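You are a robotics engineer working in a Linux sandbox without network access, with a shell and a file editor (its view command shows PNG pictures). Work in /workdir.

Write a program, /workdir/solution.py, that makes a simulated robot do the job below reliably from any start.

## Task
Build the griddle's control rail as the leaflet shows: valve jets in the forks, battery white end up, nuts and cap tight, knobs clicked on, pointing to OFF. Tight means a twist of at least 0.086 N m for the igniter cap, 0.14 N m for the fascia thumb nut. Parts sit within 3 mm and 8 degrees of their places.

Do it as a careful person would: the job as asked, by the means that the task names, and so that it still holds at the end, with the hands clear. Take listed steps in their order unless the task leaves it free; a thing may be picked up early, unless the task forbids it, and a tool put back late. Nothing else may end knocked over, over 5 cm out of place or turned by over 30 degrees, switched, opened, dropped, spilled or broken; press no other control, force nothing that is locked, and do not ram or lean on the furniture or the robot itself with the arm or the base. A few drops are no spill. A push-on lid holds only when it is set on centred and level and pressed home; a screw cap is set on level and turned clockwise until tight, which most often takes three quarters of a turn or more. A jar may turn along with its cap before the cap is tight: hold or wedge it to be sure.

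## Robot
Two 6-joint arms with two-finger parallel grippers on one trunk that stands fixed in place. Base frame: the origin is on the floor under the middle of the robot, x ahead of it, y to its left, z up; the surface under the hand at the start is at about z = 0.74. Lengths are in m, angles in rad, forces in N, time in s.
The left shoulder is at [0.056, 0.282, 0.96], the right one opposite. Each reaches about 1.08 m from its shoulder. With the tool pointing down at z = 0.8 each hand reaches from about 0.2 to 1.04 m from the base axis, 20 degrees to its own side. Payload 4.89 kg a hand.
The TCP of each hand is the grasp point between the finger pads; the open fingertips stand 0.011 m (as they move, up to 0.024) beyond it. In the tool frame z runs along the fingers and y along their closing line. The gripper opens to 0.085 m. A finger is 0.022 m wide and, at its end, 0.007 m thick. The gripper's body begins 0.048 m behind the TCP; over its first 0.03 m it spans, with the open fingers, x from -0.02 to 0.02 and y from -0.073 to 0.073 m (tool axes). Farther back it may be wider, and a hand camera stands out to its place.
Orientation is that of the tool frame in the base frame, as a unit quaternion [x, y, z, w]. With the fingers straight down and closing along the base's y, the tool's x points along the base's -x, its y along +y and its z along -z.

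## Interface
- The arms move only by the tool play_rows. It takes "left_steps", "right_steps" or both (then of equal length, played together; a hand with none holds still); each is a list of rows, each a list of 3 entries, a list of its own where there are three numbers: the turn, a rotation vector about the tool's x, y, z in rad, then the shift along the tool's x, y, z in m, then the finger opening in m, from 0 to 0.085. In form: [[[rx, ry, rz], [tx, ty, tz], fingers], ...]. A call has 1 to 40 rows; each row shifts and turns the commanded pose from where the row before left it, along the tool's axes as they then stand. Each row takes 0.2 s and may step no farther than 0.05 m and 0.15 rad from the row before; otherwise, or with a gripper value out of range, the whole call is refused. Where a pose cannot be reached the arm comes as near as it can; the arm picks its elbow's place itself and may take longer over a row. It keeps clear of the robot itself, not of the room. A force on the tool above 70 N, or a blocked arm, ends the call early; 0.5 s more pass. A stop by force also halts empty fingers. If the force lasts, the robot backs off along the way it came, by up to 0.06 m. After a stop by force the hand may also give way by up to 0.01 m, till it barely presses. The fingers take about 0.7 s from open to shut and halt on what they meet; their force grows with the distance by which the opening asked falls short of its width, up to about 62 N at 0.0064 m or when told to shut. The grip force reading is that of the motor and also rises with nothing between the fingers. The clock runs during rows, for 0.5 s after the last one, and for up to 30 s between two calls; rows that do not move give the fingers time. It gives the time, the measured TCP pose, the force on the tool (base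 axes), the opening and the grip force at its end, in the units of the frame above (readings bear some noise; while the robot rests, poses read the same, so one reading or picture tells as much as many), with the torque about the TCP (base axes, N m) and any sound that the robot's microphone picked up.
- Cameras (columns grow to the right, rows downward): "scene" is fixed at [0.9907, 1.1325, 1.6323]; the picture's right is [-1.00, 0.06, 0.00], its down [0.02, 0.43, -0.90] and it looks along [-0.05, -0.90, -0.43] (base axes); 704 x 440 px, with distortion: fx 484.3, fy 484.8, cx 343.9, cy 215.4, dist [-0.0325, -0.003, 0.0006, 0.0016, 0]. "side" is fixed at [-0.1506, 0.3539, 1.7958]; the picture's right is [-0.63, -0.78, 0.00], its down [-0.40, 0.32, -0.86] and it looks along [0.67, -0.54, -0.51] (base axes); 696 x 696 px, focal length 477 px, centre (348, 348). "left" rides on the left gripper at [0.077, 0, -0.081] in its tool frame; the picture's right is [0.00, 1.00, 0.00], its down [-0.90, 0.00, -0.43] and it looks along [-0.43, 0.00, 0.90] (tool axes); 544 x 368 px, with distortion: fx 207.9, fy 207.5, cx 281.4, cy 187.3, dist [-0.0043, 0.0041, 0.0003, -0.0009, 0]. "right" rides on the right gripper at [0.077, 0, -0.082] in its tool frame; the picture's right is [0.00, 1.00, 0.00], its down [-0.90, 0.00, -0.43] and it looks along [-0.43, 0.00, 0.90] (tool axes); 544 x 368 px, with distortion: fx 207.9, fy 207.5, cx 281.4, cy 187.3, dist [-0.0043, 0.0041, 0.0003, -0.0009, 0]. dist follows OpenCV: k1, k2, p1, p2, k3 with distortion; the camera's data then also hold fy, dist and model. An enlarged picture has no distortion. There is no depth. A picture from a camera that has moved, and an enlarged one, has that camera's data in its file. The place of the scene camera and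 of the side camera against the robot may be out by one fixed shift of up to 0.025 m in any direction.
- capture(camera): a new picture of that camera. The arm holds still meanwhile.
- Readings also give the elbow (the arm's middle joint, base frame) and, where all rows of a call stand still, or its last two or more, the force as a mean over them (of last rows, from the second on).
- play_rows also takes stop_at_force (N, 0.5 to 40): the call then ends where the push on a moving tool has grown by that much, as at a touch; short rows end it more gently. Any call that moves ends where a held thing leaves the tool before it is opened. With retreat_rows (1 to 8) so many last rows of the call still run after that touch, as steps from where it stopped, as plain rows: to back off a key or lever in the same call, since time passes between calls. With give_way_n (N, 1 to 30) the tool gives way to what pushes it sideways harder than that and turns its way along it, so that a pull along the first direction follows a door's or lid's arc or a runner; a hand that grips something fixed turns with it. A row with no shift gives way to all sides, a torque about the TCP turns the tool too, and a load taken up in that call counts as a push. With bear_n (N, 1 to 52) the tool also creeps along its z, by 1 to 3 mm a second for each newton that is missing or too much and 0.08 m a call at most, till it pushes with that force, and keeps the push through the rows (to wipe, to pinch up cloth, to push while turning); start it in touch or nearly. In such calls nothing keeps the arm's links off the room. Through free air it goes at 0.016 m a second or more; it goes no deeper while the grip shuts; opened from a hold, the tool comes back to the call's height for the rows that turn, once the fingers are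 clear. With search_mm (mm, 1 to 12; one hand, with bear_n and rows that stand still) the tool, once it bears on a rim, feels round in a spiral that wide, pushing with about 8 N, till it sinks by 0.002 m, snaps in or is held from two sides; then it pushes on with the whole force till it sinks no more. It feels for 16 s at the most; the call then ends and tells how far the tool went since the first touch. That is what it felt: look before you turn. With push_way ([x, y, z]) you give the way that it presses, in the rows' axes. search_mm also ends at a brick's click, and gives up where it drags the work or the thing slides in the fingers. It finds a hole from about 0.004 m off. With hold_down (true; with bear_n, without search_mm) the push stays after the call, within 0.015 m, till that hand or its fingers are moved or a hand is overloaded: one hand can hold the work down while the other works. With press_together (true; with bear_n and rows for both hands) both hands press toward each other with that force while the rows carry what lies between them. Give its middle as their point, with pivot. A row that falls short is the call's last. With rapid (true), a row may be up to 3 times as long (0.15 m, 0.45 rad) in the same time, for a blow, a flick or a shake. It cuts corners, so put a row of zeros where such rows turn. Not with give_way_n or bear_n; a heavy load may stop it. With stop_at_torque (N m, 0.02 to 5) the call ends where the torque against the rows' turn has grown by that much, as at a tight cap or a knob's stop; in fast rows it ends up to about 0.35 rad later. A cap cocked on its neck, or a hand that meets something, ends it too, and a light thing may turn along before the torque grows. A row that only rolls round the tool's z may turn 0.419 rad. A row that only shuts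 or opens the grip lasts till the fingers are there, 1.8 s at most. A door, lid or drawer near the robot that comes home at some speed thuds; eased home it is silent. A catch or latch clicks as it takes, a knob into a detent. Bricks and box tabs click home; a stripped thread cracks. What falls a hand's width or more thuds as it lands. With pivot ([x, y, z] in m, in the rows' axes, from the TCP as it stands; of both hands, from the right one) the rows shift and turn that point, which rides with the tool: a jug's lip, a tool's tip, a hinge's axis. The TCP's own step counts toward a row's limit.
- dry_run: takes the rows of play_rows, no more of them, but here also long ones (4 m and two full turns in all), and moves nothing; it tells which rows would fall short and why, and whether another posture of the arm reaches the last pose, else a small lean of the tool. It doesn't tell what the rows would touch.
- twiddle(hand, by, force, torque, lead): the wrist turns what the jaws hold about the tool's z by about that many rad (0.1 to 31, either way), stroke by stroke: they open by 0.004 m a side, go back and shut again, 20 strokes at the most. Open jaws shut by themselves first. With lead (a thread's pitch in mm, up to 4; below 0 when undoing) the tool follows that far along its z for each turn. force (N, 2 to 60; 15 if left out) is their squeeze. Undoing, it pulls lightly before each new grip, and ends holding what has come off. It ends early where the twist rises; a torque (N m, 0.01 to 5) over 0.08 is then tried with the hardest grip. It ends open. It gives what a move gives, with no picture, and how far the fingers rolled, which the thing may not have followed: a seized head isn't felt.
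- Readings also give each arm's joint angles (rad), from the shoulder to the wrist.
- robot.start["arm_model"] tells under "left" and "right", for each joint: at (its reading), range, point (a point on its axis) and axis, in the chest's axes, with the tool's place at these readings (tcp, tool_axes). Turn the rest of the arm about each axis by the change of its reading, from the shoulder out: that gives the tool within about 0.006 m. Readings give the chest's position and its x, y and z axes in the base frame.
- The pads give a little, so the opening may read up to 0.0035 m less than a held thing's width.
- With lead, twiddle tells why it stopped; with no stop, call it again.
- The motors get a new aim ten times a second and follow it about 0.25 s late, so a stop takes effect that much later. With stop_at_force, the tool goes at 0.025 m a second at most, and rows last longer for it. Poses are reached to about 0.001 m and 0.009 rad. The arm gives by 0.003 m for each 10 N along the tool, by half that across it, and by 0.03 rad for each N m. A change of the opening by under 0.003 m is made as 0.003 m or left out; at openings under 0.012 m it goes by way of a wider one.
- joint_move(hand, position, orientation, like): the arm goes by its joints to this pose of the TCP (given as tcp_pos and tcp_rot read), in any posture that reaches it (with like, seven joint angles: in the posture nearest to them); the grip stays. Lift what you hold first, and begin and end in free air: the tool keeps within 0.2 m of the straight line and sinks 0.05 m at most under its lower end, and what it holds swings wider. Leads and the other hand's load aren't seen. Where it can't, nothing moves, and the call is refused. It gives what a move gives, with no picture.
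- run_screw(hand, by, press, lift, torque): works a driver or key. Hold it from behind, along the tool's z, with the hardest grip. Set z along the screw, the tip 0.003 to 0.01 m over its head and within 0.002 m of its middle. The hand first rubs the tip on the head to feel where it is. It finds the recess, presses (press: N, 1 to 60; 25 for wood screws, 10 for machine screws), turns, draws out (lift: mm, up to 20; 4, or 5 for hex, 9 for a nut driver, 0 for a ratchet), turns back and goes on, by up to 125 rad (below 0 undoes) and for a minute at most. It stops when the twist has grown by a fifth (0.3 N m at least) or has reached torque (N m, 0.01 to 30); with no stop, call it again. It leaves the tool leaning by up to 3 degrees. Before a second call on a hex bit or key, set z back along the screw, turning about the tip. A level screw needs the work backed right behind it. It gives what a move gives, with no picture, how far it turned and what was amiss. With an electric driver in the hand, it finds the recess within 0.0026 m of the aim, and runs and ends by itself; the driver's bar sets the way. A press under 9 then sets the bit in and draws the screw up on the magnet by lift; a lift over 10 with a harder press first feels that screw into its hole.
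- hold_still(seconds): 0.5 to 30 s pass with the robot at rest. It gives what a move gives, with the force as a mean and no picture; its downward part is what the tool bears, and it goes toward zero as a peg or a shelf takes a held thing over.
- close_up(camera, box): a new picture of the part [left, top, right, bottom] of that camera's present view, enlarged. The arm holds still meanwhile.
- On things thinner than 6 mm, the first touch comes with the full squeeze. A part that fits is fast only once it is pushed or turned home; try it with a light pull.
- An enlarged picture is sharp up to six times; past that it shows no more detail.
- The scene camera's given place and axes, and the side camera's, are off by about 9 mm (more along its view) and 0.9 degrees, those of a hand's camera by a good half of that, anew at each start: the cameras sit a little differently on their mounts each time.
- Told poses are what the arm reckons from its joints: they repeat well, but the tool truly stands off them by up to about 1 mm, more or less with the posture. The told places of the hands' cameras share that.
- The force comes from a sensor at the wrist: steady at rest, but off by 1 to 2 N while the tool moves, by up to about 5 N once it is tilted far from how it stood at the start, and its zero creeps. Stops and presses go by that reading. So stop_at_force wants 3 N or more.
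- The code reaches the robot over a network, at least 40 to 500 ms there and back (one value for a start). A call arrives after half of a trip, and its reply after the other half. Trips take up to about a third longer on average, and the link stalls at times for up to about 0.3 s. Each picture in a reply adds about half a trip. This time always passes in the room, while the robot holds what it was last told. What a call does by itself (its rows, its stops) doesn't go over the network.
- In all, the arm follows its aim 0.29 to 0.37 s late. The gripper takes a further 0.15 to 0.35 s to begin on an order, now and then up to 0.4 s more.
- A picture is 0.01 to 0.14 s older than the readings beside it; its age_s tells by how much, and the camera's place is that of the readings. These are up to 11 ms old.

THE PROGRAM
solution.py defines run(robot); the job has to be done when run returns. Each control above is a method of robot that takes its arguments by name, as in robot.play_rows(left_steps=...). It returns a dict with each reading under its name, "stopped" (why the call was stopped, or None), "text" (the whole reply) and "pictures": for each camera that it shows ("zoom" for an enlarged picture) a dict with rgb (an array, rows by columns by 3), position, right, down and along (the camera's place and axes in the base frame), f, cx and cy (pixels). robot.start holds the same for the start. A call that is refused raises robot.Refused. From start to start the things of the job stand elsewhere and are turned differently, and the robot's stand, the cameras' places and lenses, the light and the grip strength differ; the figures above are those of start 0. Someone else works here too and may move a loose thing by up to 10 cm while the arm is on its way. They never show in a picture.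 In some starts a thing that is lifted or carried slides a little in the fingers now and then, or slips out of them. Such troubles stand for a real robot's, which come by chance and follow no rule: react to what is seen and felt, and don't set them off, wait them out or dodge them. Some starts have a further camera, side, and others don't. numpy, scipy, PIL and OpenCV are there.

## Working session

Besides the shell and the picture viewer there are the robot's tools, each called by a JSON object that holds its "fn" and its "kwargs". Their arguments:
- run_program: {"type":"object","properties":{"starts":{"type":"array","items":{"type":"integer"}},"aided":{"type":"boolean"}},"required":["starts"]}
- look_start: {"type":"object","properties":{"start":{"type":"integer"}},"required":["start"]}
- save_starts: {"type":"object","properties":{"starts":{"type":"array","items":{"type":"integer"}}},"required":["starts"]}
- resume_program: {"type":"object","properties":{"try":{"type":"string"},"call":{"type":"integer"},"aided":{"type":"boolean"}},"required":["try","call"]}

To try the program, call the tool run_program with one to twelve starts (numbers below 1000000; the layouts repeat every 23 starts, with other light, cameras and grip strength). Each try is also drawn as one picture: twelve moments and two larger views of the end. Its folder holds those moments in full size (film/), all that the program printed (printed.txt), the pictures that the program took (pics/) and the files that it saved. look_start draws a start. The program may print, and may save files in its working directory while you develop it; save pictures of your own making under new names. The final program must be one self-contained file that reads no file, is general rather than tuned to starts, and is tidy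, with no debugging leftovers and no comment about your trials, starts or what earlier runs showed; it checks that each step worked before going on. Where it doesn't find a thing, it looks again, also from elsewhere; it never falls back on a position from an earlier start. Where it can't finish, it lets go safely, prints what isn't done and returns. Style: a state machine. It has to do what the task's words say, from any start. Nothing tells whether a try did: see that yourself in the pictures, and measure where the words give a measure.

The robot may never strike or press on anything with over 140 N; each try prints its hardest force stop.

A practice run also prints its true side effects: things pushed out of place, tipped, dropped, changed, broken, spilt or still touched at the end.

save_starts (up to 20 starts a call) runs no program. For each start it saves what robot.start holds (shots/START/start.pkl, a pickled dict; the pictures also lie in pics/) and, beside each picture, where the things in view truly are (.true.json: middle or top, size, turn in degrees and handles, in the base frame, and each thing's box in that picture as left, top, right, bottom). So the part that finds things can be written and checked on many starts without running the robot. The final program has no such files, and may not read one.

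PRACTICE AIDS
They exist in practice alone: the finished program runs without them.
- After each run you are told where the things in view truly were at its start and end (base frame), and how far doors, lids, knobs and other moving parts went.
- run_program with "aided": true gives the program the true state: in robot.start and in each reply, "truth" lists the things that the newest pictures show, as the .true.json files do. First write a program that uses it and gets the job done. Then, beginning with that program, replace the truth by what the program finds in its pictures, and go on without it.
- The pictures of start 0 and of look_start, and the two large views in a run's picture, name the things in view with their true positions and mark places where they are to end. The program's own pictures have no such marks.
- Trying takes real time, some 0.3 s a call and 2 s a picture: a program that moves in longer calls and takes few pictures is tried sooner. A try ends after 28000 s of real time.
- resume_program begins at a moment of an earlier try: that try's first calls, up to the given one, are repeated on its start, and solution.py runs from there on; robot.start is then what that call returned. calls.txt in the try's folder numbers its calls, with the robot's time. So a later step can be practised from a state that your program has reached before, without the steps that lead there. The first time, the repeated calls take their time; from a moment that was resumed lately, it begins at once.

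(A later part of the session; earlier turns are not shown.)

```bash
cd /workdir && cat dev/lib.py dev/_c.py dev/_b.py dev/exp/devlog.py dev/build.sh dev/lg.sh dev/ed.py; ls dev dev/exp runs
```

```text
"""dev helpers: loads the sources into this namespace"""
import glob as _g, pickle, time, sys
for _f in sorted(_g.glob('/workdir/dev/src/*.py')):
    exec(compile(open(_f).read(), _f, 'exec'))
np.set_printoptions(precision=4, suppress=True, linewidth=160)
def load(n):
    d=pickle.load(open(f'/workdir/data/{n}.pkl','rb')); s=d['start']
    cams={h:Camera(s['pictures'][h],pose(Rotation.from_quat(s[h+'_tcp_rot']).as_matrix(),s[h+'_tcp_pos'])) for h in HANDS}
    for v in d['views']: v['view']=View(v['picture'],cams[v['hand']],v['opening'])
    d['cams']=cams
    return d
def tile(ims,cols,out='/tmp/m.png',scale=1.0,labels=None):
    ims=[cv2.resize(np.ascontiguousarray(i),None,fx=scale,fy=scale,interpolation=cv2.INTER_AREA if scale<1 else cv2.INTER_CUBIC) for i in ims]
    H=max(i.shape[0] for i in ims);W=max(i.shape[1] for i in ims)
    o=np.zeros(((len(ims)+cols-1)//cols*H,cols*W,3),np.uint8)
    for k,i in enumerate(ims):
        if labels: cv2.putText(i,str(labels[k]),(3,14),0,0.45,(255,255,0),1)
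        o[k//cols*H:k//cols*H+i.shape[0],k%cols*W:k%cols*W+i.shape[1]]=i
    cv2.imwrite(out,o[:,:,::-1])
def overlay(view,items,zoom=1,others=()):
    im=cv2.resize(view.rgb,None,fx=zoom,fy=zoom,interpolation=cv2.INTER_CUBIC) if zoom!=1 else view.rgb.copy()
    for shape,frame in items:
        e=Edges.of(shape,frame,view,others).seek(0.7*MM)
        for p,s in zip((e.pixels+0.5)*zoom-0.5,e.support()):
            cv2.circle(im,tuple(np.round(p*16).astype(int)),16,(0,255,0) if s>0.5 else (255,0,255),-1,cv2.LINE_AA,4)
    return im
def load_cal(n):
    d=load(n); q,cal=pickle.load(open('/workdir/data/cal.pk','rb'))
    for h in HANDS: d['cams'][h].correction=cal[n,h]
    return d
def hulls(view,shape,frame,im=None):
    im=view.rgb.copy() if im is None else im
    for s in shape.solids:
        p,z=view.project(carry(frame,s.corners))
        if z.min()>0.005: cv2.polylines(im,[cv2.convexHull(np.round(p).astype(np.int32))],True,(0,255,0),1)
    return im
def load2(n):
    d=load(n); cal=pickle.load(open('/workdir/data/cal2.pk','rb'))
    for h in HANDS: _,d['cams'][h].correction,d['cams'][h].gains=cal[n,h]
    d['rail']=pose(None,[*cal[n,'right'][0][:2,3],0.752]); return d
def tw(a,b): return np.r_[np.degrees(turn_between(a,b)),1000*(b[:3,3]-a[:3,3])].round(2)
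def trace(*a): pass
def describe(p): return p and f"{p.kind.name} {np.round(p.centre*1000,1)} yaw {np.degrees(np.arctan2(p.frame[1,0],p.frame[0,0])):.1f} tilt {np.degrees(p.tilt):.1f} s {p.score:.2f}"
import json as _json
def snap(*a): pass
def run_views(run,state):
    """views of a run's zoom pictures (in order), with the calibration of a saved state"""
    s=pickle.load(open(state,'rb')); cams=[]
    for c in s['cams']:
        cam=Camera.__new__(Camera); cam.mount,cam.correction,cam.gains,cam.focal,cam.middle,cam.size=c; cams.append(cam)
    return s,cams,sorted(_g.glob(f'/workdir/runs/{run}/pics/*_zoom.png'))
def view_of(path,cam,opening):
    j=_json.load(open(path[:-4]+'.json')); j['rgb']=cv2.imread(path)[...,::-1]; return View(j,cam,opening)
def run_pics(run,state='state1.pk'):
    """{call number: (path, camera)} of a run's zoom pictures, and the state"""
    s,cams,paths=run_views(run,f'/workdir/runs/{run}/{state}')
    log=[l for l in open(f'/workdir/runs/{run}/log.txt')]; out={}; k=0; w={'l':.085,'r':.085}
    import re
    for l in log:
        m=re.match(r'\[(\d+)\]    [.>] \S+ ([lr]) .* w ([\d.]+)',l)
        if m: w[m[2]]=float(m[3])
        m=re.match(r'\[(\d+)\]    \* close_up (\w+)',l)
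        if m: out[int(m[1])]=(paths[k],cams[m[2]=='right'],w[m[2][0]]); k+=1
    return (lambda n: view_of(*out[n])),s
def keep(*a,**k): pass
def kept(path):
    d=pickle.load(open(path,'rb')); cam=Camera.__new__(Camera); cam.mount,cam.correction,cam.gains,cam.focal,cam.middle,cam.size=d['cam']; T=d['told']
    d['view']=View(dict(rgb=cv2.imdecode(d['png'],1),right=T[:3,0],down=T[:3,1],along=T[:3,2],position=T[:3,3],f=d['focal'],cx=d['middle'][0]+.5,cy=d['middle'][1]+.5),cam,d['opening']); return d
import re as _re, os as _os
class Replay:
    """the zoom pictures of a run as views, by call number"""
    def __init__(s,run):
        s.dir=f'/workdir/runs/{run}'; n=int(run.split('start')[1])
        st=pickle.load(open(s.dir+'/start.pk' if _os.path.exists(s.dir+'/start.pk') else f'/workdir/shots/{n}/start.pkl','rb'))
        class R: start=st
        s.crew=Crew(R); s.cams={a.hand:a.camera for a in s.crew.arms}
        paths=sorted(_g.glob(s.dir+'/pics/*_zoom.png'),key=lambda p:int(_os.path.basename(p).split('_')[0])); s.shots={}; k=0; w={'l':.085,'r':.085}
        s.log=open(s.dir+'/log.txt').read().splitlines()
        for l in s.log:
            m=_re.match(r'\[(\d+)\]    [.>] \S+ ([lr]) .* w ([\d.]+)',l)
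            if m: w[m[2]]=float(m[3])
            m=_re.match(r'\[(\d+)\]    \* close_up (\w+)',l)
            if m and k<len(paths): s.shots[int(m[1])]=(paths[k],s.cams[m[2]],w[m[2][0]]); k+=1
    def __call__(s,a,b=None): return view_of(*s.shots[a]) if b is None else [s(n) for n in s.shots if a<=n<=b]
    def state(s,name):
        d=pickle.load(open(f'{s.dir}/{name}.pk','rb'))
        for a,c in zip(s.crew.arms,d['cams']): a.camera.correction,a.camera.gains=c[1],c[2]
        b=s.crew.bench=Bench.__new__(Bench); b.board,b.rail,b.table_span=d['board'],d['rail'],d['span']
        b.loose=[Part(KINDS[n],f) for n,f in d['loose']]; b.fitted=[Part(KINDS[n],f) for n,f in d['fitted']]
        return b
def truth_of(*a): pass
NAMES={'gas valve':'valve','igniter barrel':'barrel','control fascia':'fascia','fascia thumb nut':'nut','igniter battery':'battery','igniter cap':'cap','burner knob':'knob'}
def first_survey(run):
    """calibrated first survey of a run: replay, bench, views, truth (cached)"""
    r=Replay(run); path=r.dir+'/cal.pk'; calls=list(r.shots); sv=[r(n) for n in calls[:5]]
    if not _os.path.exists(path):
        board=find_board(sv,TABLE_LEVEL)
        for c in r.cams.values(): balance(c,sv,board)
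        board,rail=calibrate(board,board,sv,(16,12,9,6,4,3)); out=[]
        g=[r(n) for n in calls[5:19]]
        for h in ('right','left'): out.append(measure_camera(board,rail,[v for v in g+sv if v.camera is r.cams[h]]))
        rail=flattened(blend(out[0][1],out[1][1],0.5),(out[0][1][2,3]+out[1][1][2,3])/2)
        b=Bench(flattened(blend(out[0][0],out[1][0],0.5),rail[2,3]),rail,sv)
        pickle.dump(dict(board=b.board,rail=b.rail,span=b.table_span,loose=[],fitted=[],cams=[(0,r.cams[h].correction,r.cams[h].gains) for h in HANDS]),open(path,'wb'))
    b=r.state('cal')
    T=eval(next(l for l in r.log if ' truth [' in l).split(' truth ')[1])
    return r,b,sv,[(NAMES[t[0]],np.array(t[1]),t[3]) for t in T if t[0] in NAMES]
exec(open('lib.py').read())
if _os.path.exists('_seeds.py'): exec(open('_seeds.py').read())
tot=[]
for run in sys.argv[1:]:
    r,b,sv,T=first_survey(run)
    b.loose+=filter(None,[find_fascia(sv,b,(0.006,),b.bodies())])
    t=time.time(); charts=[Chart(v,b,b.bodies()) for v in sv]; seeds=[s for c in charts for s in c.seeds()]; t=time.time()-t
    out=[]
    for name,c,tilt in T:
        if name=='fascia': continue
        p=max([s.promise*(1 if s.kinds[0].name==name else 0.6) for s in seeds if np.linalg.norm((s.point-c)[:2])<0.02 and KINDS[name] in s.kinds],default=0)
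        out.append(f"{name[:3]}{'*'*(tilt>5)}{p:.2f}"); tot.append(p)
    false=sorted([(round(s.promise,2),s.kinds[0].name[:3],tuple(np.round(b.local(s.point)[:2]*1000).astype(int).tolist())) for s in seeds if all(np.linalg.norm((s.point-c)[:2])>0.045 for n,c,_ in T if n!='fascia')],reverse=True)
    print(run,f'{t:.1f}s',' '.join(out),'| false',len(false),[(float(a),k,p) for a,k,p in false[:4]],flush=True)
print(np.sort(tot)[:12].round(2))
exec(open('lib.py').read())
if _os.path.exists('_seeds.py'): exec(open('_seeds.py').read())
ims=[]
for a in sys.argv[1:]:
  run,idx=a.split(':')
  r,b,sv,T=first_survey(run)
  b.loose+=filter(None,[find_fascia(sv,b,(0.006,),b.bodies())])
  for v in [sv[int(i)] for i in idx]:
    c=Chart(v,b,b.bodies()); im=v.rgb.copy()
    odd=cv2.resize(c.odd.astype(np.uint8),im.shape[1::-1],interpolation=cv2.INTER_NEAREST)
    cs,_=cv2.findContours(odd,cv2.RETR_LIST,cv2.CHAIN_APPROX_NONE); cv2.drawContours(im,cs,-1,(255,0,255),1)
    for s in c.seeds():
        p=v.project(s.point)[0].astype(int); cv2.circle(im,tuple(p.tolist()),2,(0,255,0),-1); cv2.putText(im,f'{s.kinds[0].name[:3]}{s.promise:.2f}',(int(p[0])+8,int(p[1])),0,0.4,(0,255,0),1)
    ims.append(im)
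tile(ims,3)

# ---- dev only ----
import pickle, re, time as _time, os as _os
np.set_printoptions(precision=4, suppress=True, linewidth=200)
_log=open('log.txt','w',buffering=1); _n=[0]
def trace(*a): print(f'[{_n[0]}]',*[round(float(x),4) if isinstance(x,(float,np.floating)) else x for x in a],file=_log)
def tw(a,b): return np.r_[np.degrees(turn_between(a,b)),1000*(b[:3,3]-a[:3,3])].round(2)
def describe(p):
    if p is None: return 'none'
    return f"{p.kind.name} {np.round(p.centre*1000,1)} yaw {np.degrees(np.arctan2(p.frame[1,0],p.frame[0,0])):.1f} tilt {np.degrees(p.tilt):.1f} s {p.score:.2f}"
class Logged:
    def __init__(s,r): s.r=r; s.start=r.start; s.Refused=r.Refused; s.truth=r.start.get('truth'); pickle.dump({**r.start,'pictures':{h:{**r.start['pictures'][h],'rgb':np.zeros(r.start['pictures'][h]['rgb'].shape[:2]+(0,))} for h in HANDS if h in r.start.get('pictures',{})}},open('start.pk','wb'))
    def __getattr__(s,name):
        f=getattr(s.r,name)
        def g(**k):
            _n[0]+=1; r=f(**k)
            if 'truth' in r: s.truth=r['truth']
            h=k.get('hand') or k.get('camera') or ('left' if 'left_steps' in k else 'right')
            o={a:b for a,b in k.items() if not a.endswith('_steps') and a not in('hand','camera','push_way')}
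            if name in('close_up','capture'): trace('   *',name,h,f"t={r.get('time')}"); return r
            loud=name!='play_rows' or o or r['stopped']
            txt=' | '.join(l for l in r['text'].splitlines() if l and not l.startswith(('left_','right_','time','chest','truth','left joints allow','right joints allow')))
            trace('   >' if loud else '   .',name if name!='play_rows' else len(k.get(h+'_steps',[])),h[0],o or '',np.round(np.array(r[h+'_tcp_pos'])*1000,1),'F',np.round(r[h+'_ft_force'],1),'M',np.round(r[h+'_moment'],2),'w',r[h+'_opening'],re.sub(r'head pan, tilt: \[[^]]*\]|; the commanded pose[^|]*','',txt)[:500])
            return r
        return g
def save_state(crew,name='state.pk',**more):
    b=crew.bench
    pickle.dump(dict(board=b.board,rail=b.rail,span=b.table_span,loose=[(p.kind.name,p.frame) for p in b.loose],fitted=[(p.kind.name,p.frame) for p in b.fitted],
        cams=[(a.camera.mount,a.camera.correction,a.camera.gains,a.camera.focal,a.camera.middle,a.camera.size) for a in crew.arms],kin=[a.kinematics.__dict__ for a in crew.arms],call=_n[0],**more),open(name,'wb'))
    trace('SAVED',name)
def load_state(robot,path):
    s=pickle.load(open(path,'rb')); crew=Crew.__new__(Crew); crew.arms=[]; crew.surveys=1
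    rep=robot.hold_still(seconds=0.5)
    for h,c,k in zip(HANDS,s['cams'],s['kin']):
        a=Arm.__new__(Arm); a.robot,a.hand,a.reply=robot,h,rep; a.kinematics=Kinematics.__new__(Kinematics); a.kinematics.__dict__=k
        a.aim,a.doubt,a.opening,a.side,a.held=a.tool,1.0,min(a.width,WIDE_OPEN),(1 if h=='left' else -1),None; a.heard=''
        a.camera=Camera.__new__(Camera); a.camera.mount,a.camera.correction,a.camera.gains,a.camera.focal,a.camera.middle,a.camera.size=c; crew.arms.append(a)
    b=crew.bench=Bench.__new__(Bench); b.board,b.rail,b.table_span=s.get('board',s['rail']),s['rail'],s['span']
    b.loose=[Part(KINDS[n],f) for n,f in s['loose']]; b.fitted=[Part(KINDS[n],f) for n,f in s['fitted']]
    _n[0]=s['call']+1
    return crew,s
def snap(name,view,items):
    im=view.rgb.copy()
    for k,(shape,frame) in enumerate(items):
        e=Edges.of(shape,frame,view,items[:k]+items[k+1:]).seek(0.7*MM)
        for p,s in zip(e.pixels,e.support()): cv2.circle(im,tuple(np.round(p*16).astype(int)),14,(0,255,0) if s>0.5 else (255,0,255),-1,cv2.LINE_AA,4)
    cv2.imwrite(f'{name}_{_n[0]}.jpg',im[...,::-1])
def truth_of(robot,*names):
    trace('truth',[(t['name'],t['centre'],t.get('yaw'),t.get('tilt'),t.get('foot_top_z')) for t in robot.truth or [] if any(n in t['name'] for n in names)])
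def hh(arm,seat): return round(1000*height_over(arm,seat),2), (1000*((arm.tool@arm.held.frame)[:2,3]-seat[:2,3])).round(2), np.degrees(turn_between(seat,arm.tool@arm.held.frame)).round(2)

def keep(name,view,**k):
    c=view.camera
    pickle.dump(dict(png=cv2.imencode('.png',view.rgb)[1],told=view.told,focal=view.focal,middle=view.middle,opening=view.opening,cam=(c.mount,c.correction,c.gains,c.focal,c.middle,c.size),**k),open(f'{name}_{_n[0]}.pk','wb'))
#!/bin/bash
# build.sh [extra.py ...] : concatenates the sources into solution.py. With extras: dev build (devlog + extras); without: lines marked #dev are stripped
cd /workdir
if [ $# -gt 0 ]; then cat dev/src/*.py dev/exp/devlog.py "$@" > solution.py; else cat dev/src/*.py | grep -v '#dev$' > solution.py; fi
python3 -m py_compile solution.py && wc -l solution.py
#!/bin/bash
# lg.sh RUN FROM_REGEX [N] [WIDTH]: filtered log
awk -v p="$2" '$0~p{f=1} f' /workdir/runs/$1/log.txt | grep -v '^\[[0-9]*\]    [.*]' | grep -v 'STATE\|SAVED\|truth' | sed 's/; the commanded pose.*//; s/, .push_way.: \[[^]]*\]//; s/head pan, tilt: \[[^]]*\]//; s/the force on the tool changed by as much as was asked/touch/; s/array//g' | tr -s ' ' | cut -c1-${4:-330} | head -${3:-60}
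def sub(f,a,b,n=1):
    f='/workdir/dev/src/'+f
    s=open(f).read(); assert s.count(a)>=1,(f,a); assert n==0 or s.count(a)==n,(f,a,s.count(a)); open(f,'w').write(s.replace(a,b))
def between(f,a,b):
    s=open('/workdir/dev/src/'+f).read(); i=s.index(a); j=s.index(b,i) if b else len(s); return s[i:j]
def rep(f,a,b,new): sub(f,between(f,a,b),new)
dev:
_a.py
_b.py
_c.py
_d.py
_e.py
_f.py
_g.py
_h.py
_i.py
_j.py
_k.py
_l.py
_m.py
_n.py
_o.py
_p.py
_q.py
_r.py
_s.py
_seeds.py
_t.py
base0.py
build.sh
dimfit.py
ed.py
exp
lg.sh
lib.py
models0.py
mont.py
sh.py
src

dev/exp:
collect.py
devlog.py
e1.py
e2.py
e3.py
e4.py
e5.py
e6.py
none.py

runs:
003_start0
004_start0
005_start0
006_start0
007_start0
007_start14
007_start3
008_start0
008_start11
008_start14
008_start17
008_start19
008_start3
009_start0
009_start16
010_start0
011_start0
012_start0
013_start0
014_start0
014_start1
014_start2
015_start2
016_start2
017_start2
018_start2
019_start1
019_start2
019_start3
019_start4
```

```bash
cd /workdir && cat dev/src/10_kin.py dev/src/15_materials.py dev/src/20_shapes.py dev/src/30_camera.py
```

```text
# --------------------------------------------------------------------------
# Kinematics
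# --------------------------------------------------------------------------

class Kinematics:
    """Closed-form joint angles of one arm, in the posture family it starts in."""

    JOINTS = [0, 1, 3, 4, 5, 6]
    MARGINS = np.array([0.1, 0.1, 0.17, 0.1, 0.1, 0.06])

    def __init__(self, start, hand):
        model = start["arm_model"][hand]
        chest = pose(np.array(start["chest axes"]).T, start["chest position"])
        self.points = carry(chest, model["point"])[self.JOINTS]
        self.axes = np.array([unit(chest[:3, :3] @ model["axis"][j]) for j in self.JOINTS])
        self.zero = np.array(model["at"])[self.JOINTS]
        self.range = np.array(model["range"])[self.JOINTS]
        self.tool = chest[:3, :3] @ np.array(model["tool_axes"]).T
        self.base, self.normal, self.wrist_axis = self.points[0], self.axes[1], self.axes[4]
        self.ahead = unit(np.cross(self.normal, Z))
        tcp = carry(chest, model["tcp"])
        self.length = (tcp - self.points[4]) @ self.tool[:, 2]
        wrist = tcp - self.length * self.tool[:, 2]
        self.aside = (wrist - self.base) @ self.normal
        self.overhang = (wrist - self.points[3]) @ self.wrist_axis
        self.handedness = np.sign(np.cross(self.normal, self.tool[:, 2]) @ self.wrist_axis)
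        self.upper = self._flat(self.points[2] - self.points[1])
        self.fore = self._flat(self.points[3] - self.points[2])

    def _flat(self, vector):
        return complex(vector @ self.ahead, vector[2])

    def _wrist(self, position, direction):
        """All joints but the last, and the tool's axes with the last one at its reference."""
        reach = position - self.length * direction - self.base
        radius = np.hypot(reach[0], reach[1])
        if radius < 2 * abs(self.aside):
            return None
        pan = wrap(np.arctan2(reach[1], reach[0]) - np.arcsin(self.aside / radius)
                   - np.arctan2(self.ahead[1], self.ahead[0]))
        back = turn(Z, -pan)
        reach, direction = back @ reach, back @ direction
        axis = self.handedness * np.cross(self.normal, direction)
        if np.linalg.norm(axis) < 0.25:
            return None
        axis = unit(axis)
        span = self._flat(self.base + reach - self.overhang * axis - self.points[1])
        upper, fore = abs(self.upper), abs(self.fore)
        cosine = (abs(span) ** 2 - upper ** 2 - fore ** 2) / (2 * upper * fore)
        if abs(cosine) >= 1:
            return None
        bend = np.arccos(cosine)
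        lift = np.angle(self.upper / span * (upper + fore * np.exp(-1j * bend)))
        elbow = bend - np.angle(self.upper / self.fore)
        pitch = angle_about(self.normal, self.wrist_axis, axis)
        pitched = turn(self.normal, pitch) @ self.tool
        yaw = angle_about(axis, pitched[:, 2], direction)
        changes = [pan * self.axes[0, 2], lift, elbow,
                   (pitch - lift - elbow) * (self.axes[3] @ self.normal), yaw, 0.0]
        return self.zero + changes, back.T @ turn(axis, yaw) @ pitched

    def joints(self, tool):
        """The joint angles for a tool pose, or None where it is out of reach."""
        found = self._wrist(tool[:3, 3], tool[:3, 2])
        if found is None:
            return None
        angles, axes = found
        sense = np.sign(self.axes[5] @ self.tool[:, 2])
        angles[5] = wrap(angles[5] + sense * angle_about(tool[:3, 2], axes[:, 0], tool[:3, 0]))
        inside = (angles > self.range[:, 0] + self.MARGINS) & (angles < self.range[:, 1] - self.MARGINS)
        return angles if inside.all() else None

    def reaches(self, *tools):
        return all(self.joints(tool) is not None for tool in tools)

    def knuckles(self, tool):
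        """The middles of the three wrist joints at a pose within reach."""
        normal = turn(self.axes[0], self._wrist(tool[:3, 3], tool[:3, 2])[0][0] - self.zero[0]) @ self.normal
        last = tool[:3, 3] - self.length * tool[:3, 2]
        middle = last - self.overhang * unit(self.handedness * np.cross(normal, tool[:3, 2]))
        return np.array([last, middle, middle - self.aside * normal])

    def roll(self, tool):
        """The last joint's angle for a pose, which may lie a little out of reach."""
        _, axes = self.drawn_in(tool[:3, 3], tool[:3, 2])
        sense = np.sign(self.axes[5] @ self.tool[:, 2])
        return wrap(self.zero[5] + sense * angle_about(tool[:3, 2], axes[:, 0], tool[:3, 0]))

    def drawn_in(self, position, direction):
        """The nearest place toward the shoulder that the arm reaches, with the tool's reference axes."""
        inward = unit((self.base - position) * [1, 1, 0])
        for distance in np.arange(0, 0.4, 0.003):
            found = self._wrist(position + distance * inward, direction)
            if found is not None and found[0][2] > self.range[2, 0] + self.MARGINS[2]:
                return position + distance * inward, found[1]
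        raise Setback("a pose on the way is out of reach")

    def rolled(self, position, direction, roll):
        """The reachable pose at or near a place, with the last joint at the given angle."""
        position, axes = self.drawn_in(position, direction)
        sense = np.sign(self.axes[5] @ self.tool[:, 2])
        return pose(turn(direction, sense * (roll - self.zero[5])) @ axes, position)


# --------------------------------------------------------------------------
# Materials. A colour is (log red/green, log blue/green, log lightness) beside the grey of the board;
# each material has one or more shades, given as a colour and its spread.
# --------------------------------------------------------------------------

SHADES = {
    "mat": [((0, 0, -0.03), (0.025, 0.025, 0.17)), ((0.01, 0, -0.45), (0.03, 0.03, 0.22))],
    "wood": [((0.22, -0.27, -0.1), (0.045, 0.05, 0.2)), ((0.24, -0.27, -0.5), (0.045, 0.05, 0.22))],
    "brass": [((0.28, -0.6, -0.72), (0.06, 0.1, 0.27)), ((0.16, -0.5, -0.1), (0.07, 0.14, 0.27)),
              ((0.03, -0.12, 0.4), (0.035, 0.12, 0.12))],
    "black": [((0.03, -0.02, -1.35), (0.045, 0.04, 0.35))],
    "red": [((1.15, -0.07, -0.5), (0.2, 0.06, 0.3))],
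    "brown": [((0.34, -0.16, -0.8), (0.05, 0.035, 0.22)), ((0.22, -0.09, -0.95), (0.05, 0.03, 0.35))],
    "green": [((-0.4, -0.35, -0.82), (0.16, 0.07, 0.22))],
    "white": [((0.05, -0.05, 0.28), (0.045, 0.045, 0.18))],
    "steel": [((0.02, 0, -0.12), (0.03, 0.03, 0.25)), ((0, 0.01, -0.6), (0.03, 0.03, 0.3))],
    "sage": [((-0.03, -0.18, 0.15), (0.04, 0.045, 0.2))],
    "beech": [((0.2, -0.28, 0.05), (0.06, 0.07, 0.25))],
    "other": [((0.2, -0.2, -0.4), (0.5, 0.4, 0.7))],
}
MATERIALS = list(SHADES)
BLACK_LEVEL, BOARD_GREY = 24, 150


def colours_of(rgb):
    tones = np.log(rgb.astype(np.float32) + BLACK_LEVEL)
    return np.stack([tones[..., 0] - tones[..., 1], tones[..., 2] - tones[..., 1],
                     tones.mean(axis=-1) - np.log(BOARD_GREY + BLACK_LEVEL)], axis=-1).astype(np.float32)


def likeness(colours):
    """The log likelihood of each material, along a new first axis."""
    def density(middle, spread):
        distance = np.sum(((colours - np.float32(middle)) / np.float32(spread)) ** 2, axis=-1)
        return (1 + distance / 5) ** -4 / np.float32(np.prod(spread))
    return np.log([sum(density(*shade) for shade in shades) / len(shades) + 0.05 for shades in SHADES.values()])

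# --------------------------------------------------------------------------
# Shapes: unions of convex solids, with points along their edges and on their faces
# --------------------------------------------------------------------------

def sphere_points(count):
    index = np.arange(count) + 0.5
    height, angle = 1 - 2 * index / count, np.pi * (1 + 5 ** 0.5) * index
    radius = np.sqrt(1 - height ** 2)
    return np.column_stack([radius * np.cos(angle), radius * np.sin(angle), height])


def ball(centre, radius):
    return centre + radius * sphere_points(60)


def circle_points(count):
    angle = 2 * np.pi * (np.arange(count) + 0.5) / count
    return np.column_stack([np.cos(angle), np.sin(angle), np.zeros(count)])


def along_line(a, b, spacing):
    count = max(1, int(round(np.linalg.norm(b - a) / spacing)))
    return a + np.outer((np.arange(count) + 0.5) / count, b - a)


@dataclass
class Solid:
    corners: np.ndarray
    material: str
    outlined: bool = True


@dataclass
class Mark:
    """Lines on a surface: the rim of a bore or the border of a colour."""
    points: np.ndarray
    tangents: np.ndarray
    normals: np.ndarray


def lathe(material, *profile, at=(0, 0, 0), axis=Z, sides=24, outlined=True):
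    """A round solid from (height, radius) pairs."""
    corners = np.vstack([radius * circle_points(sides) + height * Z for height, radius in profile])
    return Solid((corners @ swing(Z, axis).T + at) * MM, material, outlined)


def block(material, x, y, z, bevel=0.0, outlined=True):
    """A box from its three (low, high) spans."""
    middle, half = np.mean([x, y, z], axis=1), np.ptp([x, y, z], axis=1) / 2
    signs = np.array(list(itertools.product((-1, 1), repeat=3)))
    halves = [half - bevel * (1 - axis) for axis in np.eye(3)] if bevel else [half]
    return Solid(np.vstack([middle + signs * h for h in halves]) * MM, material, outlined)


def rim(radius, at, facing=Z):
    """A circle on a level face, or, where facing is None, a band round an upright wall."""
    outward = circle_points(max(16, int(3 * radius)))
    normals = outward if facing is None else np.tile(facing, (len(outward), 1))
    return Mark((radius * outward + at) * MM, np.cross(Z, outward), normals)


def stroke(a, b, facing=Z, spacing=1.5):
    a, b = np.array(a, float), np.array(b, float)
    points = along_line(a, b, spacing)
    return Mark(points * MM, np.tile(unit(b - a), (len(points), 1)), np.tile(facing, (len(points), 1)))


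class Shape:
    SHRINK = 0.15 * MM

    def __init__(self, *pieces, spacing=1.5, most_per_edge=1000):
        self.pieces = pieces
        self.solids = [p for p in pieces if isinstance(p, Solid)]
        planes, edges, faces = [], [], []
        for solid in self.solids:
            hull = ConvexHull(solid.corners)
            planes.append(np.unique(hull.equations.round(7), axis=0))
            faces += self._face_samples(solid, hull, spacing * MM)
            if solid.outlined:
                edges += self._edge_samples(hull, spacing * MM, most_per_edge)
        edges += [np.hstack([m.points, m.tangents, m.normals, m.normals, np.ones((len(m.points), 1))])
                  for m in pieces if isinstance(m, Mark)]
        self.planes = np.vstack(planes)
        self.firsts = np.cumsum([0] + [len(p) for p in planes[:-1]])
        self.corners = np.vstack([s.corners for s in self.solids])
        self.centre = (self.corners.min(0) + self.corners.max(0)) / 2
        self.radius = np.linalg.norm(self.corners - self.centre, axis=1).max()
        edges = np.vstack(edges + [np.empty((0, 13))])
        edges = edges[~self.contains(edges[:, :3])]
        self.edge_points, self.tangents, self.sides_a, self.sides_b = np.split(edges[:, :12], 4, axis=1)
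        self.creased = edges[:, 12] > 0
        faces = np.vstack(faces)
        faces = faces[~self.contains(faces[:, :3] + 0.3 * MM * faces[:, 3:6])]
        self.face_points, self.face_normals, self.face_materials = faces[:, :3], faces[:, 3:6], faces[:, 6].astype(int)
        self._aspects = {}

    @staticmethod
    def _edge_samples(hull, spacing, most):
        samples = []
        for face, neighbours in enumerate(hull.neighbors):
            for corner, other in enumerate(neighbours):
                side_a, side_b = hull.equations[face, :3], hull.equations[other, :3]
                if other > face and side_a @ side_b < 0.99999:
                    a, b = hull.points[np.delete(hull.simplices[face], corner)]
                    points = along_line(a, b, max(spacing, np.linalg.norm(b - a) / most))
                    rest = np.concatenate([unit(b - a), side_a, side_b, [side_a @ side_b < 0.85]])
                    if np.linalg.norm(b - a) > 0.45 * spacing:
                        samples.append(np.hstack([points, np.tile(rest, (len(points), 1))]))
        return samples

    @staticmethod
    def _face_samples(solid, hull, spacing):
        triangles = hull.points[hull.simplices]
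        areas = np.linalg.norm(np.cross(triangles[:, 1] - triangles[:, 0], triangles[:, 2] - triangles[:, 0]), axis=1)
        count = int(areas.sum() / 2 / spacing ** 2) + 1
        index = np.arange(count)
        chosen = np.searchsorted(np.cumsum(areas) / areas.sum(), (index + 0.5) / count)
        root, share = np.sqrt(index * 0.7548777 % 1), index * 0.5698403 % 1
        weights = np.column_stack([1 - root, root * (1 - share), root * share])
        points = np.einsum("nk,nkd->nd", weights, triangles[chosen])
        return [np.column_stack([points, hull.equations[chosen, :3], np.full(count, MATERIALS.index(solid.material))])]

    def depths(self, points):
        """How far each point lies outside the nearest solid, by its planes; below zero inside."""
        heights = points @ self.planes[:, :3].T + self.planes[:, 3]
        return np.maximum.reduceat(heights, self.firsts, axis=1).min(axis=1) if len(points) else np.empty(0)

    def contains(self, points):
        return self.depths(points) < -self.SHRINK

    def hides(self, points, eye):
        """Whether the line from each point to the eye passes through the shape."""
        hidden = np.zeros(len(points), bool)
        rays = eye - points
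        nearest = np.clip(np.sum((self.centre - points) * rays, axis=1) / np.sum(rays ** 2, axis=1), 0, 1)
        near = np.linalg.norm(points + nearest[:, None] * rays - self.centre, axis=1) < self.radius
        if near.any():
            start = (points[near] @ self.planes[:, :3].T + self.planes[:, 3] + self.SHRINK).astype(np.float32)
            rate = (rays[near] @ self.planes[:, :3].T).astype(np.float32)
            rate[np.abs(rate) < 1e-9] = 1e-9
            crossing = -start / rate
            enter = np.maximum.reduceat(np.where(rate < 0, crossing, 0), self.firsts, axis=1)
            leave = np.minimum.reduceat(np.where(rate > 0, crossing, 1), self.firsts, axis=1)
            hidden[near] = (np.maximum(enter, 0) < np.minimum(leave, 1)).any(axis=1)
        return hidden

    def seen_edges(self, eye):
        """The edge samples that an eye, given in the shape's frame, sees, and which of them are outline."""
        rays = eye - self.edge_points
        front_a, front_b = np.sum(rays * self.sides_a, axis=1) > 0, np.sum(rays * self.sides_b, axis=1) > 0
        outline = front_a != front_b
        index = np.flatnonzero(outline | (self.creased & front_a))
        index = index[~self.hides(self.edge_points[index], eye)]
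        return index, outline[index]

    def seen_faces(self, eye, most=400):
        """Face samples that an eye sees, as dense as they would lie in its picture."""
        rays = eye - self.face_points
        facing = np.sum(rays * self.face_normals, axis=1) / np.linalg.norm(rays, axis=1)
        index = np.flatnonzero(facing > 0.15 + 0.85 * (np.arange(len(rays)) * 0.618034 % 1))
        index = index[::len(index) // most + 1]
        return index[~self.hides(self.face_points[index], eye)]

    def aspect(self, eye):
        """A thinned-out set of the edge and face samples seen from about that direction."""
        key = tuple(np.round(unit(eye - self.centre) * 7).astype(int))
        if key not in self._aspects:
            eye = self.centre + 0.19 * unit(np.array(key, float))
            edges, outline = self.seen_edges(eye)
            edges = np.concatenate([edges, edges[outline]])
            self._aspects[key] = edges[::len(edges) // 110 + 1], self.seen_faces(eye, 90)
        return self._aspects[key]

    def surround(self, frame, margin):
        """Points that enclose the shape at a pose, with a margin."""
        return np.vstack([carry(frame, self.corners) + margin * way for way in (X, Y, Z, -X, -Y, -Z)])

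    def lowest(self, frame):
        return float(carry(frame, self.corners)[:, 2].min())

# --------------------------------------------------------------------------
# Cameras
# --------------------------------------------------------------------------

def told_pose(picture):
    axes = np.array([picture["right"], picture["down"], picture["along"]], float).T
    return pose(Rotation.from_matrix(axes).as_matrix(), picture["position"])


class Camera:
    """A hand's camera, with the measured correction of its mount and the gains that undo its colour cast."""

    def __init__(self, picture, tool):
        self.mount = inverse(tool) @ told_pose(picture)
        self.correction, self.gains = np.eye(4), np.ones(3)
        self.focal, self.middle = picture["f"], np.array([picture["cx"], picture["cy"]])
        self.size = np.array(picture["rgb"].shape[1::-1])

    def box_round(self, tool, points):
        """The part of the camera's view that holds the points."""
        local = carry(inverse(tool @ self.mount @ self.correction), points)
        pixels = np.clip(self.middle + self.focal * local[:, :2] / np.maximum(local[:, 2:], 0.02), 0, self.size)
        half = max(np.max(np.ptp(pixels, axis=0) / self.size), 1 / 6) * self.size / 2
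        middle = np.clip((pixels.min(axis=0) + pixels.max(axis=0)) / 2, half, self.size - half)
        return np.round(np.concatenate([middle - half, middle + half])).astype(int).tolist()

    def tool_for(self, centre, distance, heading, slant, lean=0.0):
        """The tool pose from which the camera sees a point at that distance, heading and angle off the vertical."""
        rotation = turn(Z, heading) @ TOOL_DOWN @ turn(Y, -lean)
        sight = turn(Z, heading) @ [np.sin(slant), 0, -np.cos(slant)]
        return pose(rotation, centre - distance * sight - rotation @ self.mount[:3, 3])


class View:
    """One undistorted picture with the place it was taken from."""

    def __init__(self, picture, camera, opening):
        self.rgb = np.ascontiguousarray(picture["rgb"])
        self.camera, self.opening = camera, opening
        self.told = told_pose(picture)
        self.tool = self.told @ inverse(camera.mount)
        self.focal = float(picture["f"])
        self.middle = np.array([picture["cx"], picture["cy"]]) - 0.5
        self.size = np.array(self.rgb.shape[1::-1])
        self.tones = cv2.GaussianBlur(np.log(self.rgb.astype(np.float32) + BLACK_LEVEL), (0, 0), 0.7)
        self.blockers = [(gripper_shape(opening, fingers_only=True), self.tool)]

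    @property
    def frame(self):
        return self.told @ self.camera.correction

    @property
    def eye(self):
        return self.frame[:3, 3]

    def project(self, points):
        """Pixels and depths of points in the base frame."""
        local = carry(inverse(self.frame), points)
        depth = np.maximum(local[..., 2], 1e-3)
        return self.middle + self.focal * local[..., :2] / depth[..., None], depth

    def on_level(self, pixels, level):
        """Where the pixels' lines of sight meet a level plane."""
        pixels = np.asarray(pixels, float)
        rays = np.concatenate([(pixels - self.middle) / self.focal, np.ones(pixels.shape[:-1] + (1,))], axis=-1)
        rays = rays @ self.frame[:3, :3].T
        return self.eye + rays * (level - self.eye[2]) / np.minimum(rays[..., 2:], -1e-3)

    def shows(self, points, border=3, others=()):
        """Whether points lie in the picture and behind neither the gripper nor other things."""
        pixels, _ = self.project(points)
        shown = np.all((pixels > border) & (pixels < self.size - 1 - border), axis=1)
        for shape, frame in [*self.blockers, *others]:
            back = inverse(frame)
            shown[shown] = ~shape.hides(carry(back, points[shown]), carry(back, self.eye))
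        return shown

    def balanced(self):
        """The picture without colour cast, at an even exposure."""
        rgb = (self.rgb * self.camera.gains).astype(np.float32)
        return rgb * (BOARD_GREY / max(np.percentile(rgb[::3, ::3, 1], 65), 1.0))

    def outlines(self, things, zoom=1.0):
        """A mask of the pixels that shapes at their poses cover."""
        mask = np.zeros(np.round(self.size[::-1] * zoom).astype(int), np.uint8)
        for shape, frame in things:
            for solid in shape.solids:
                pixels, depth = self.project(carry(frame, solid.corners))
                if depth.min() > 0.01:
                    corners = np.clip((pixels + 0.5) * zoom - 0.5, -4000, 4000)
                    cv2.fillConvexPoly(mask, cv2.convexHull(np.round(corners * 4).astype(np.int32)), 1, shift=2)
        return mask

    @staticmethod
    def sample(image, pixels):
        pixels = np.asarray(pixels, np.float32)
        grid = pixels if pixels.ndim == 3 else pixels[None]
        values = cv2.remap(image, grid[..., 0], grid[..., 1], cv2.INTER_LINEAR, borderMode=cv2.BORDER_REPLICATE)
        return values if pixels.ndim == 3 else values[0]
```

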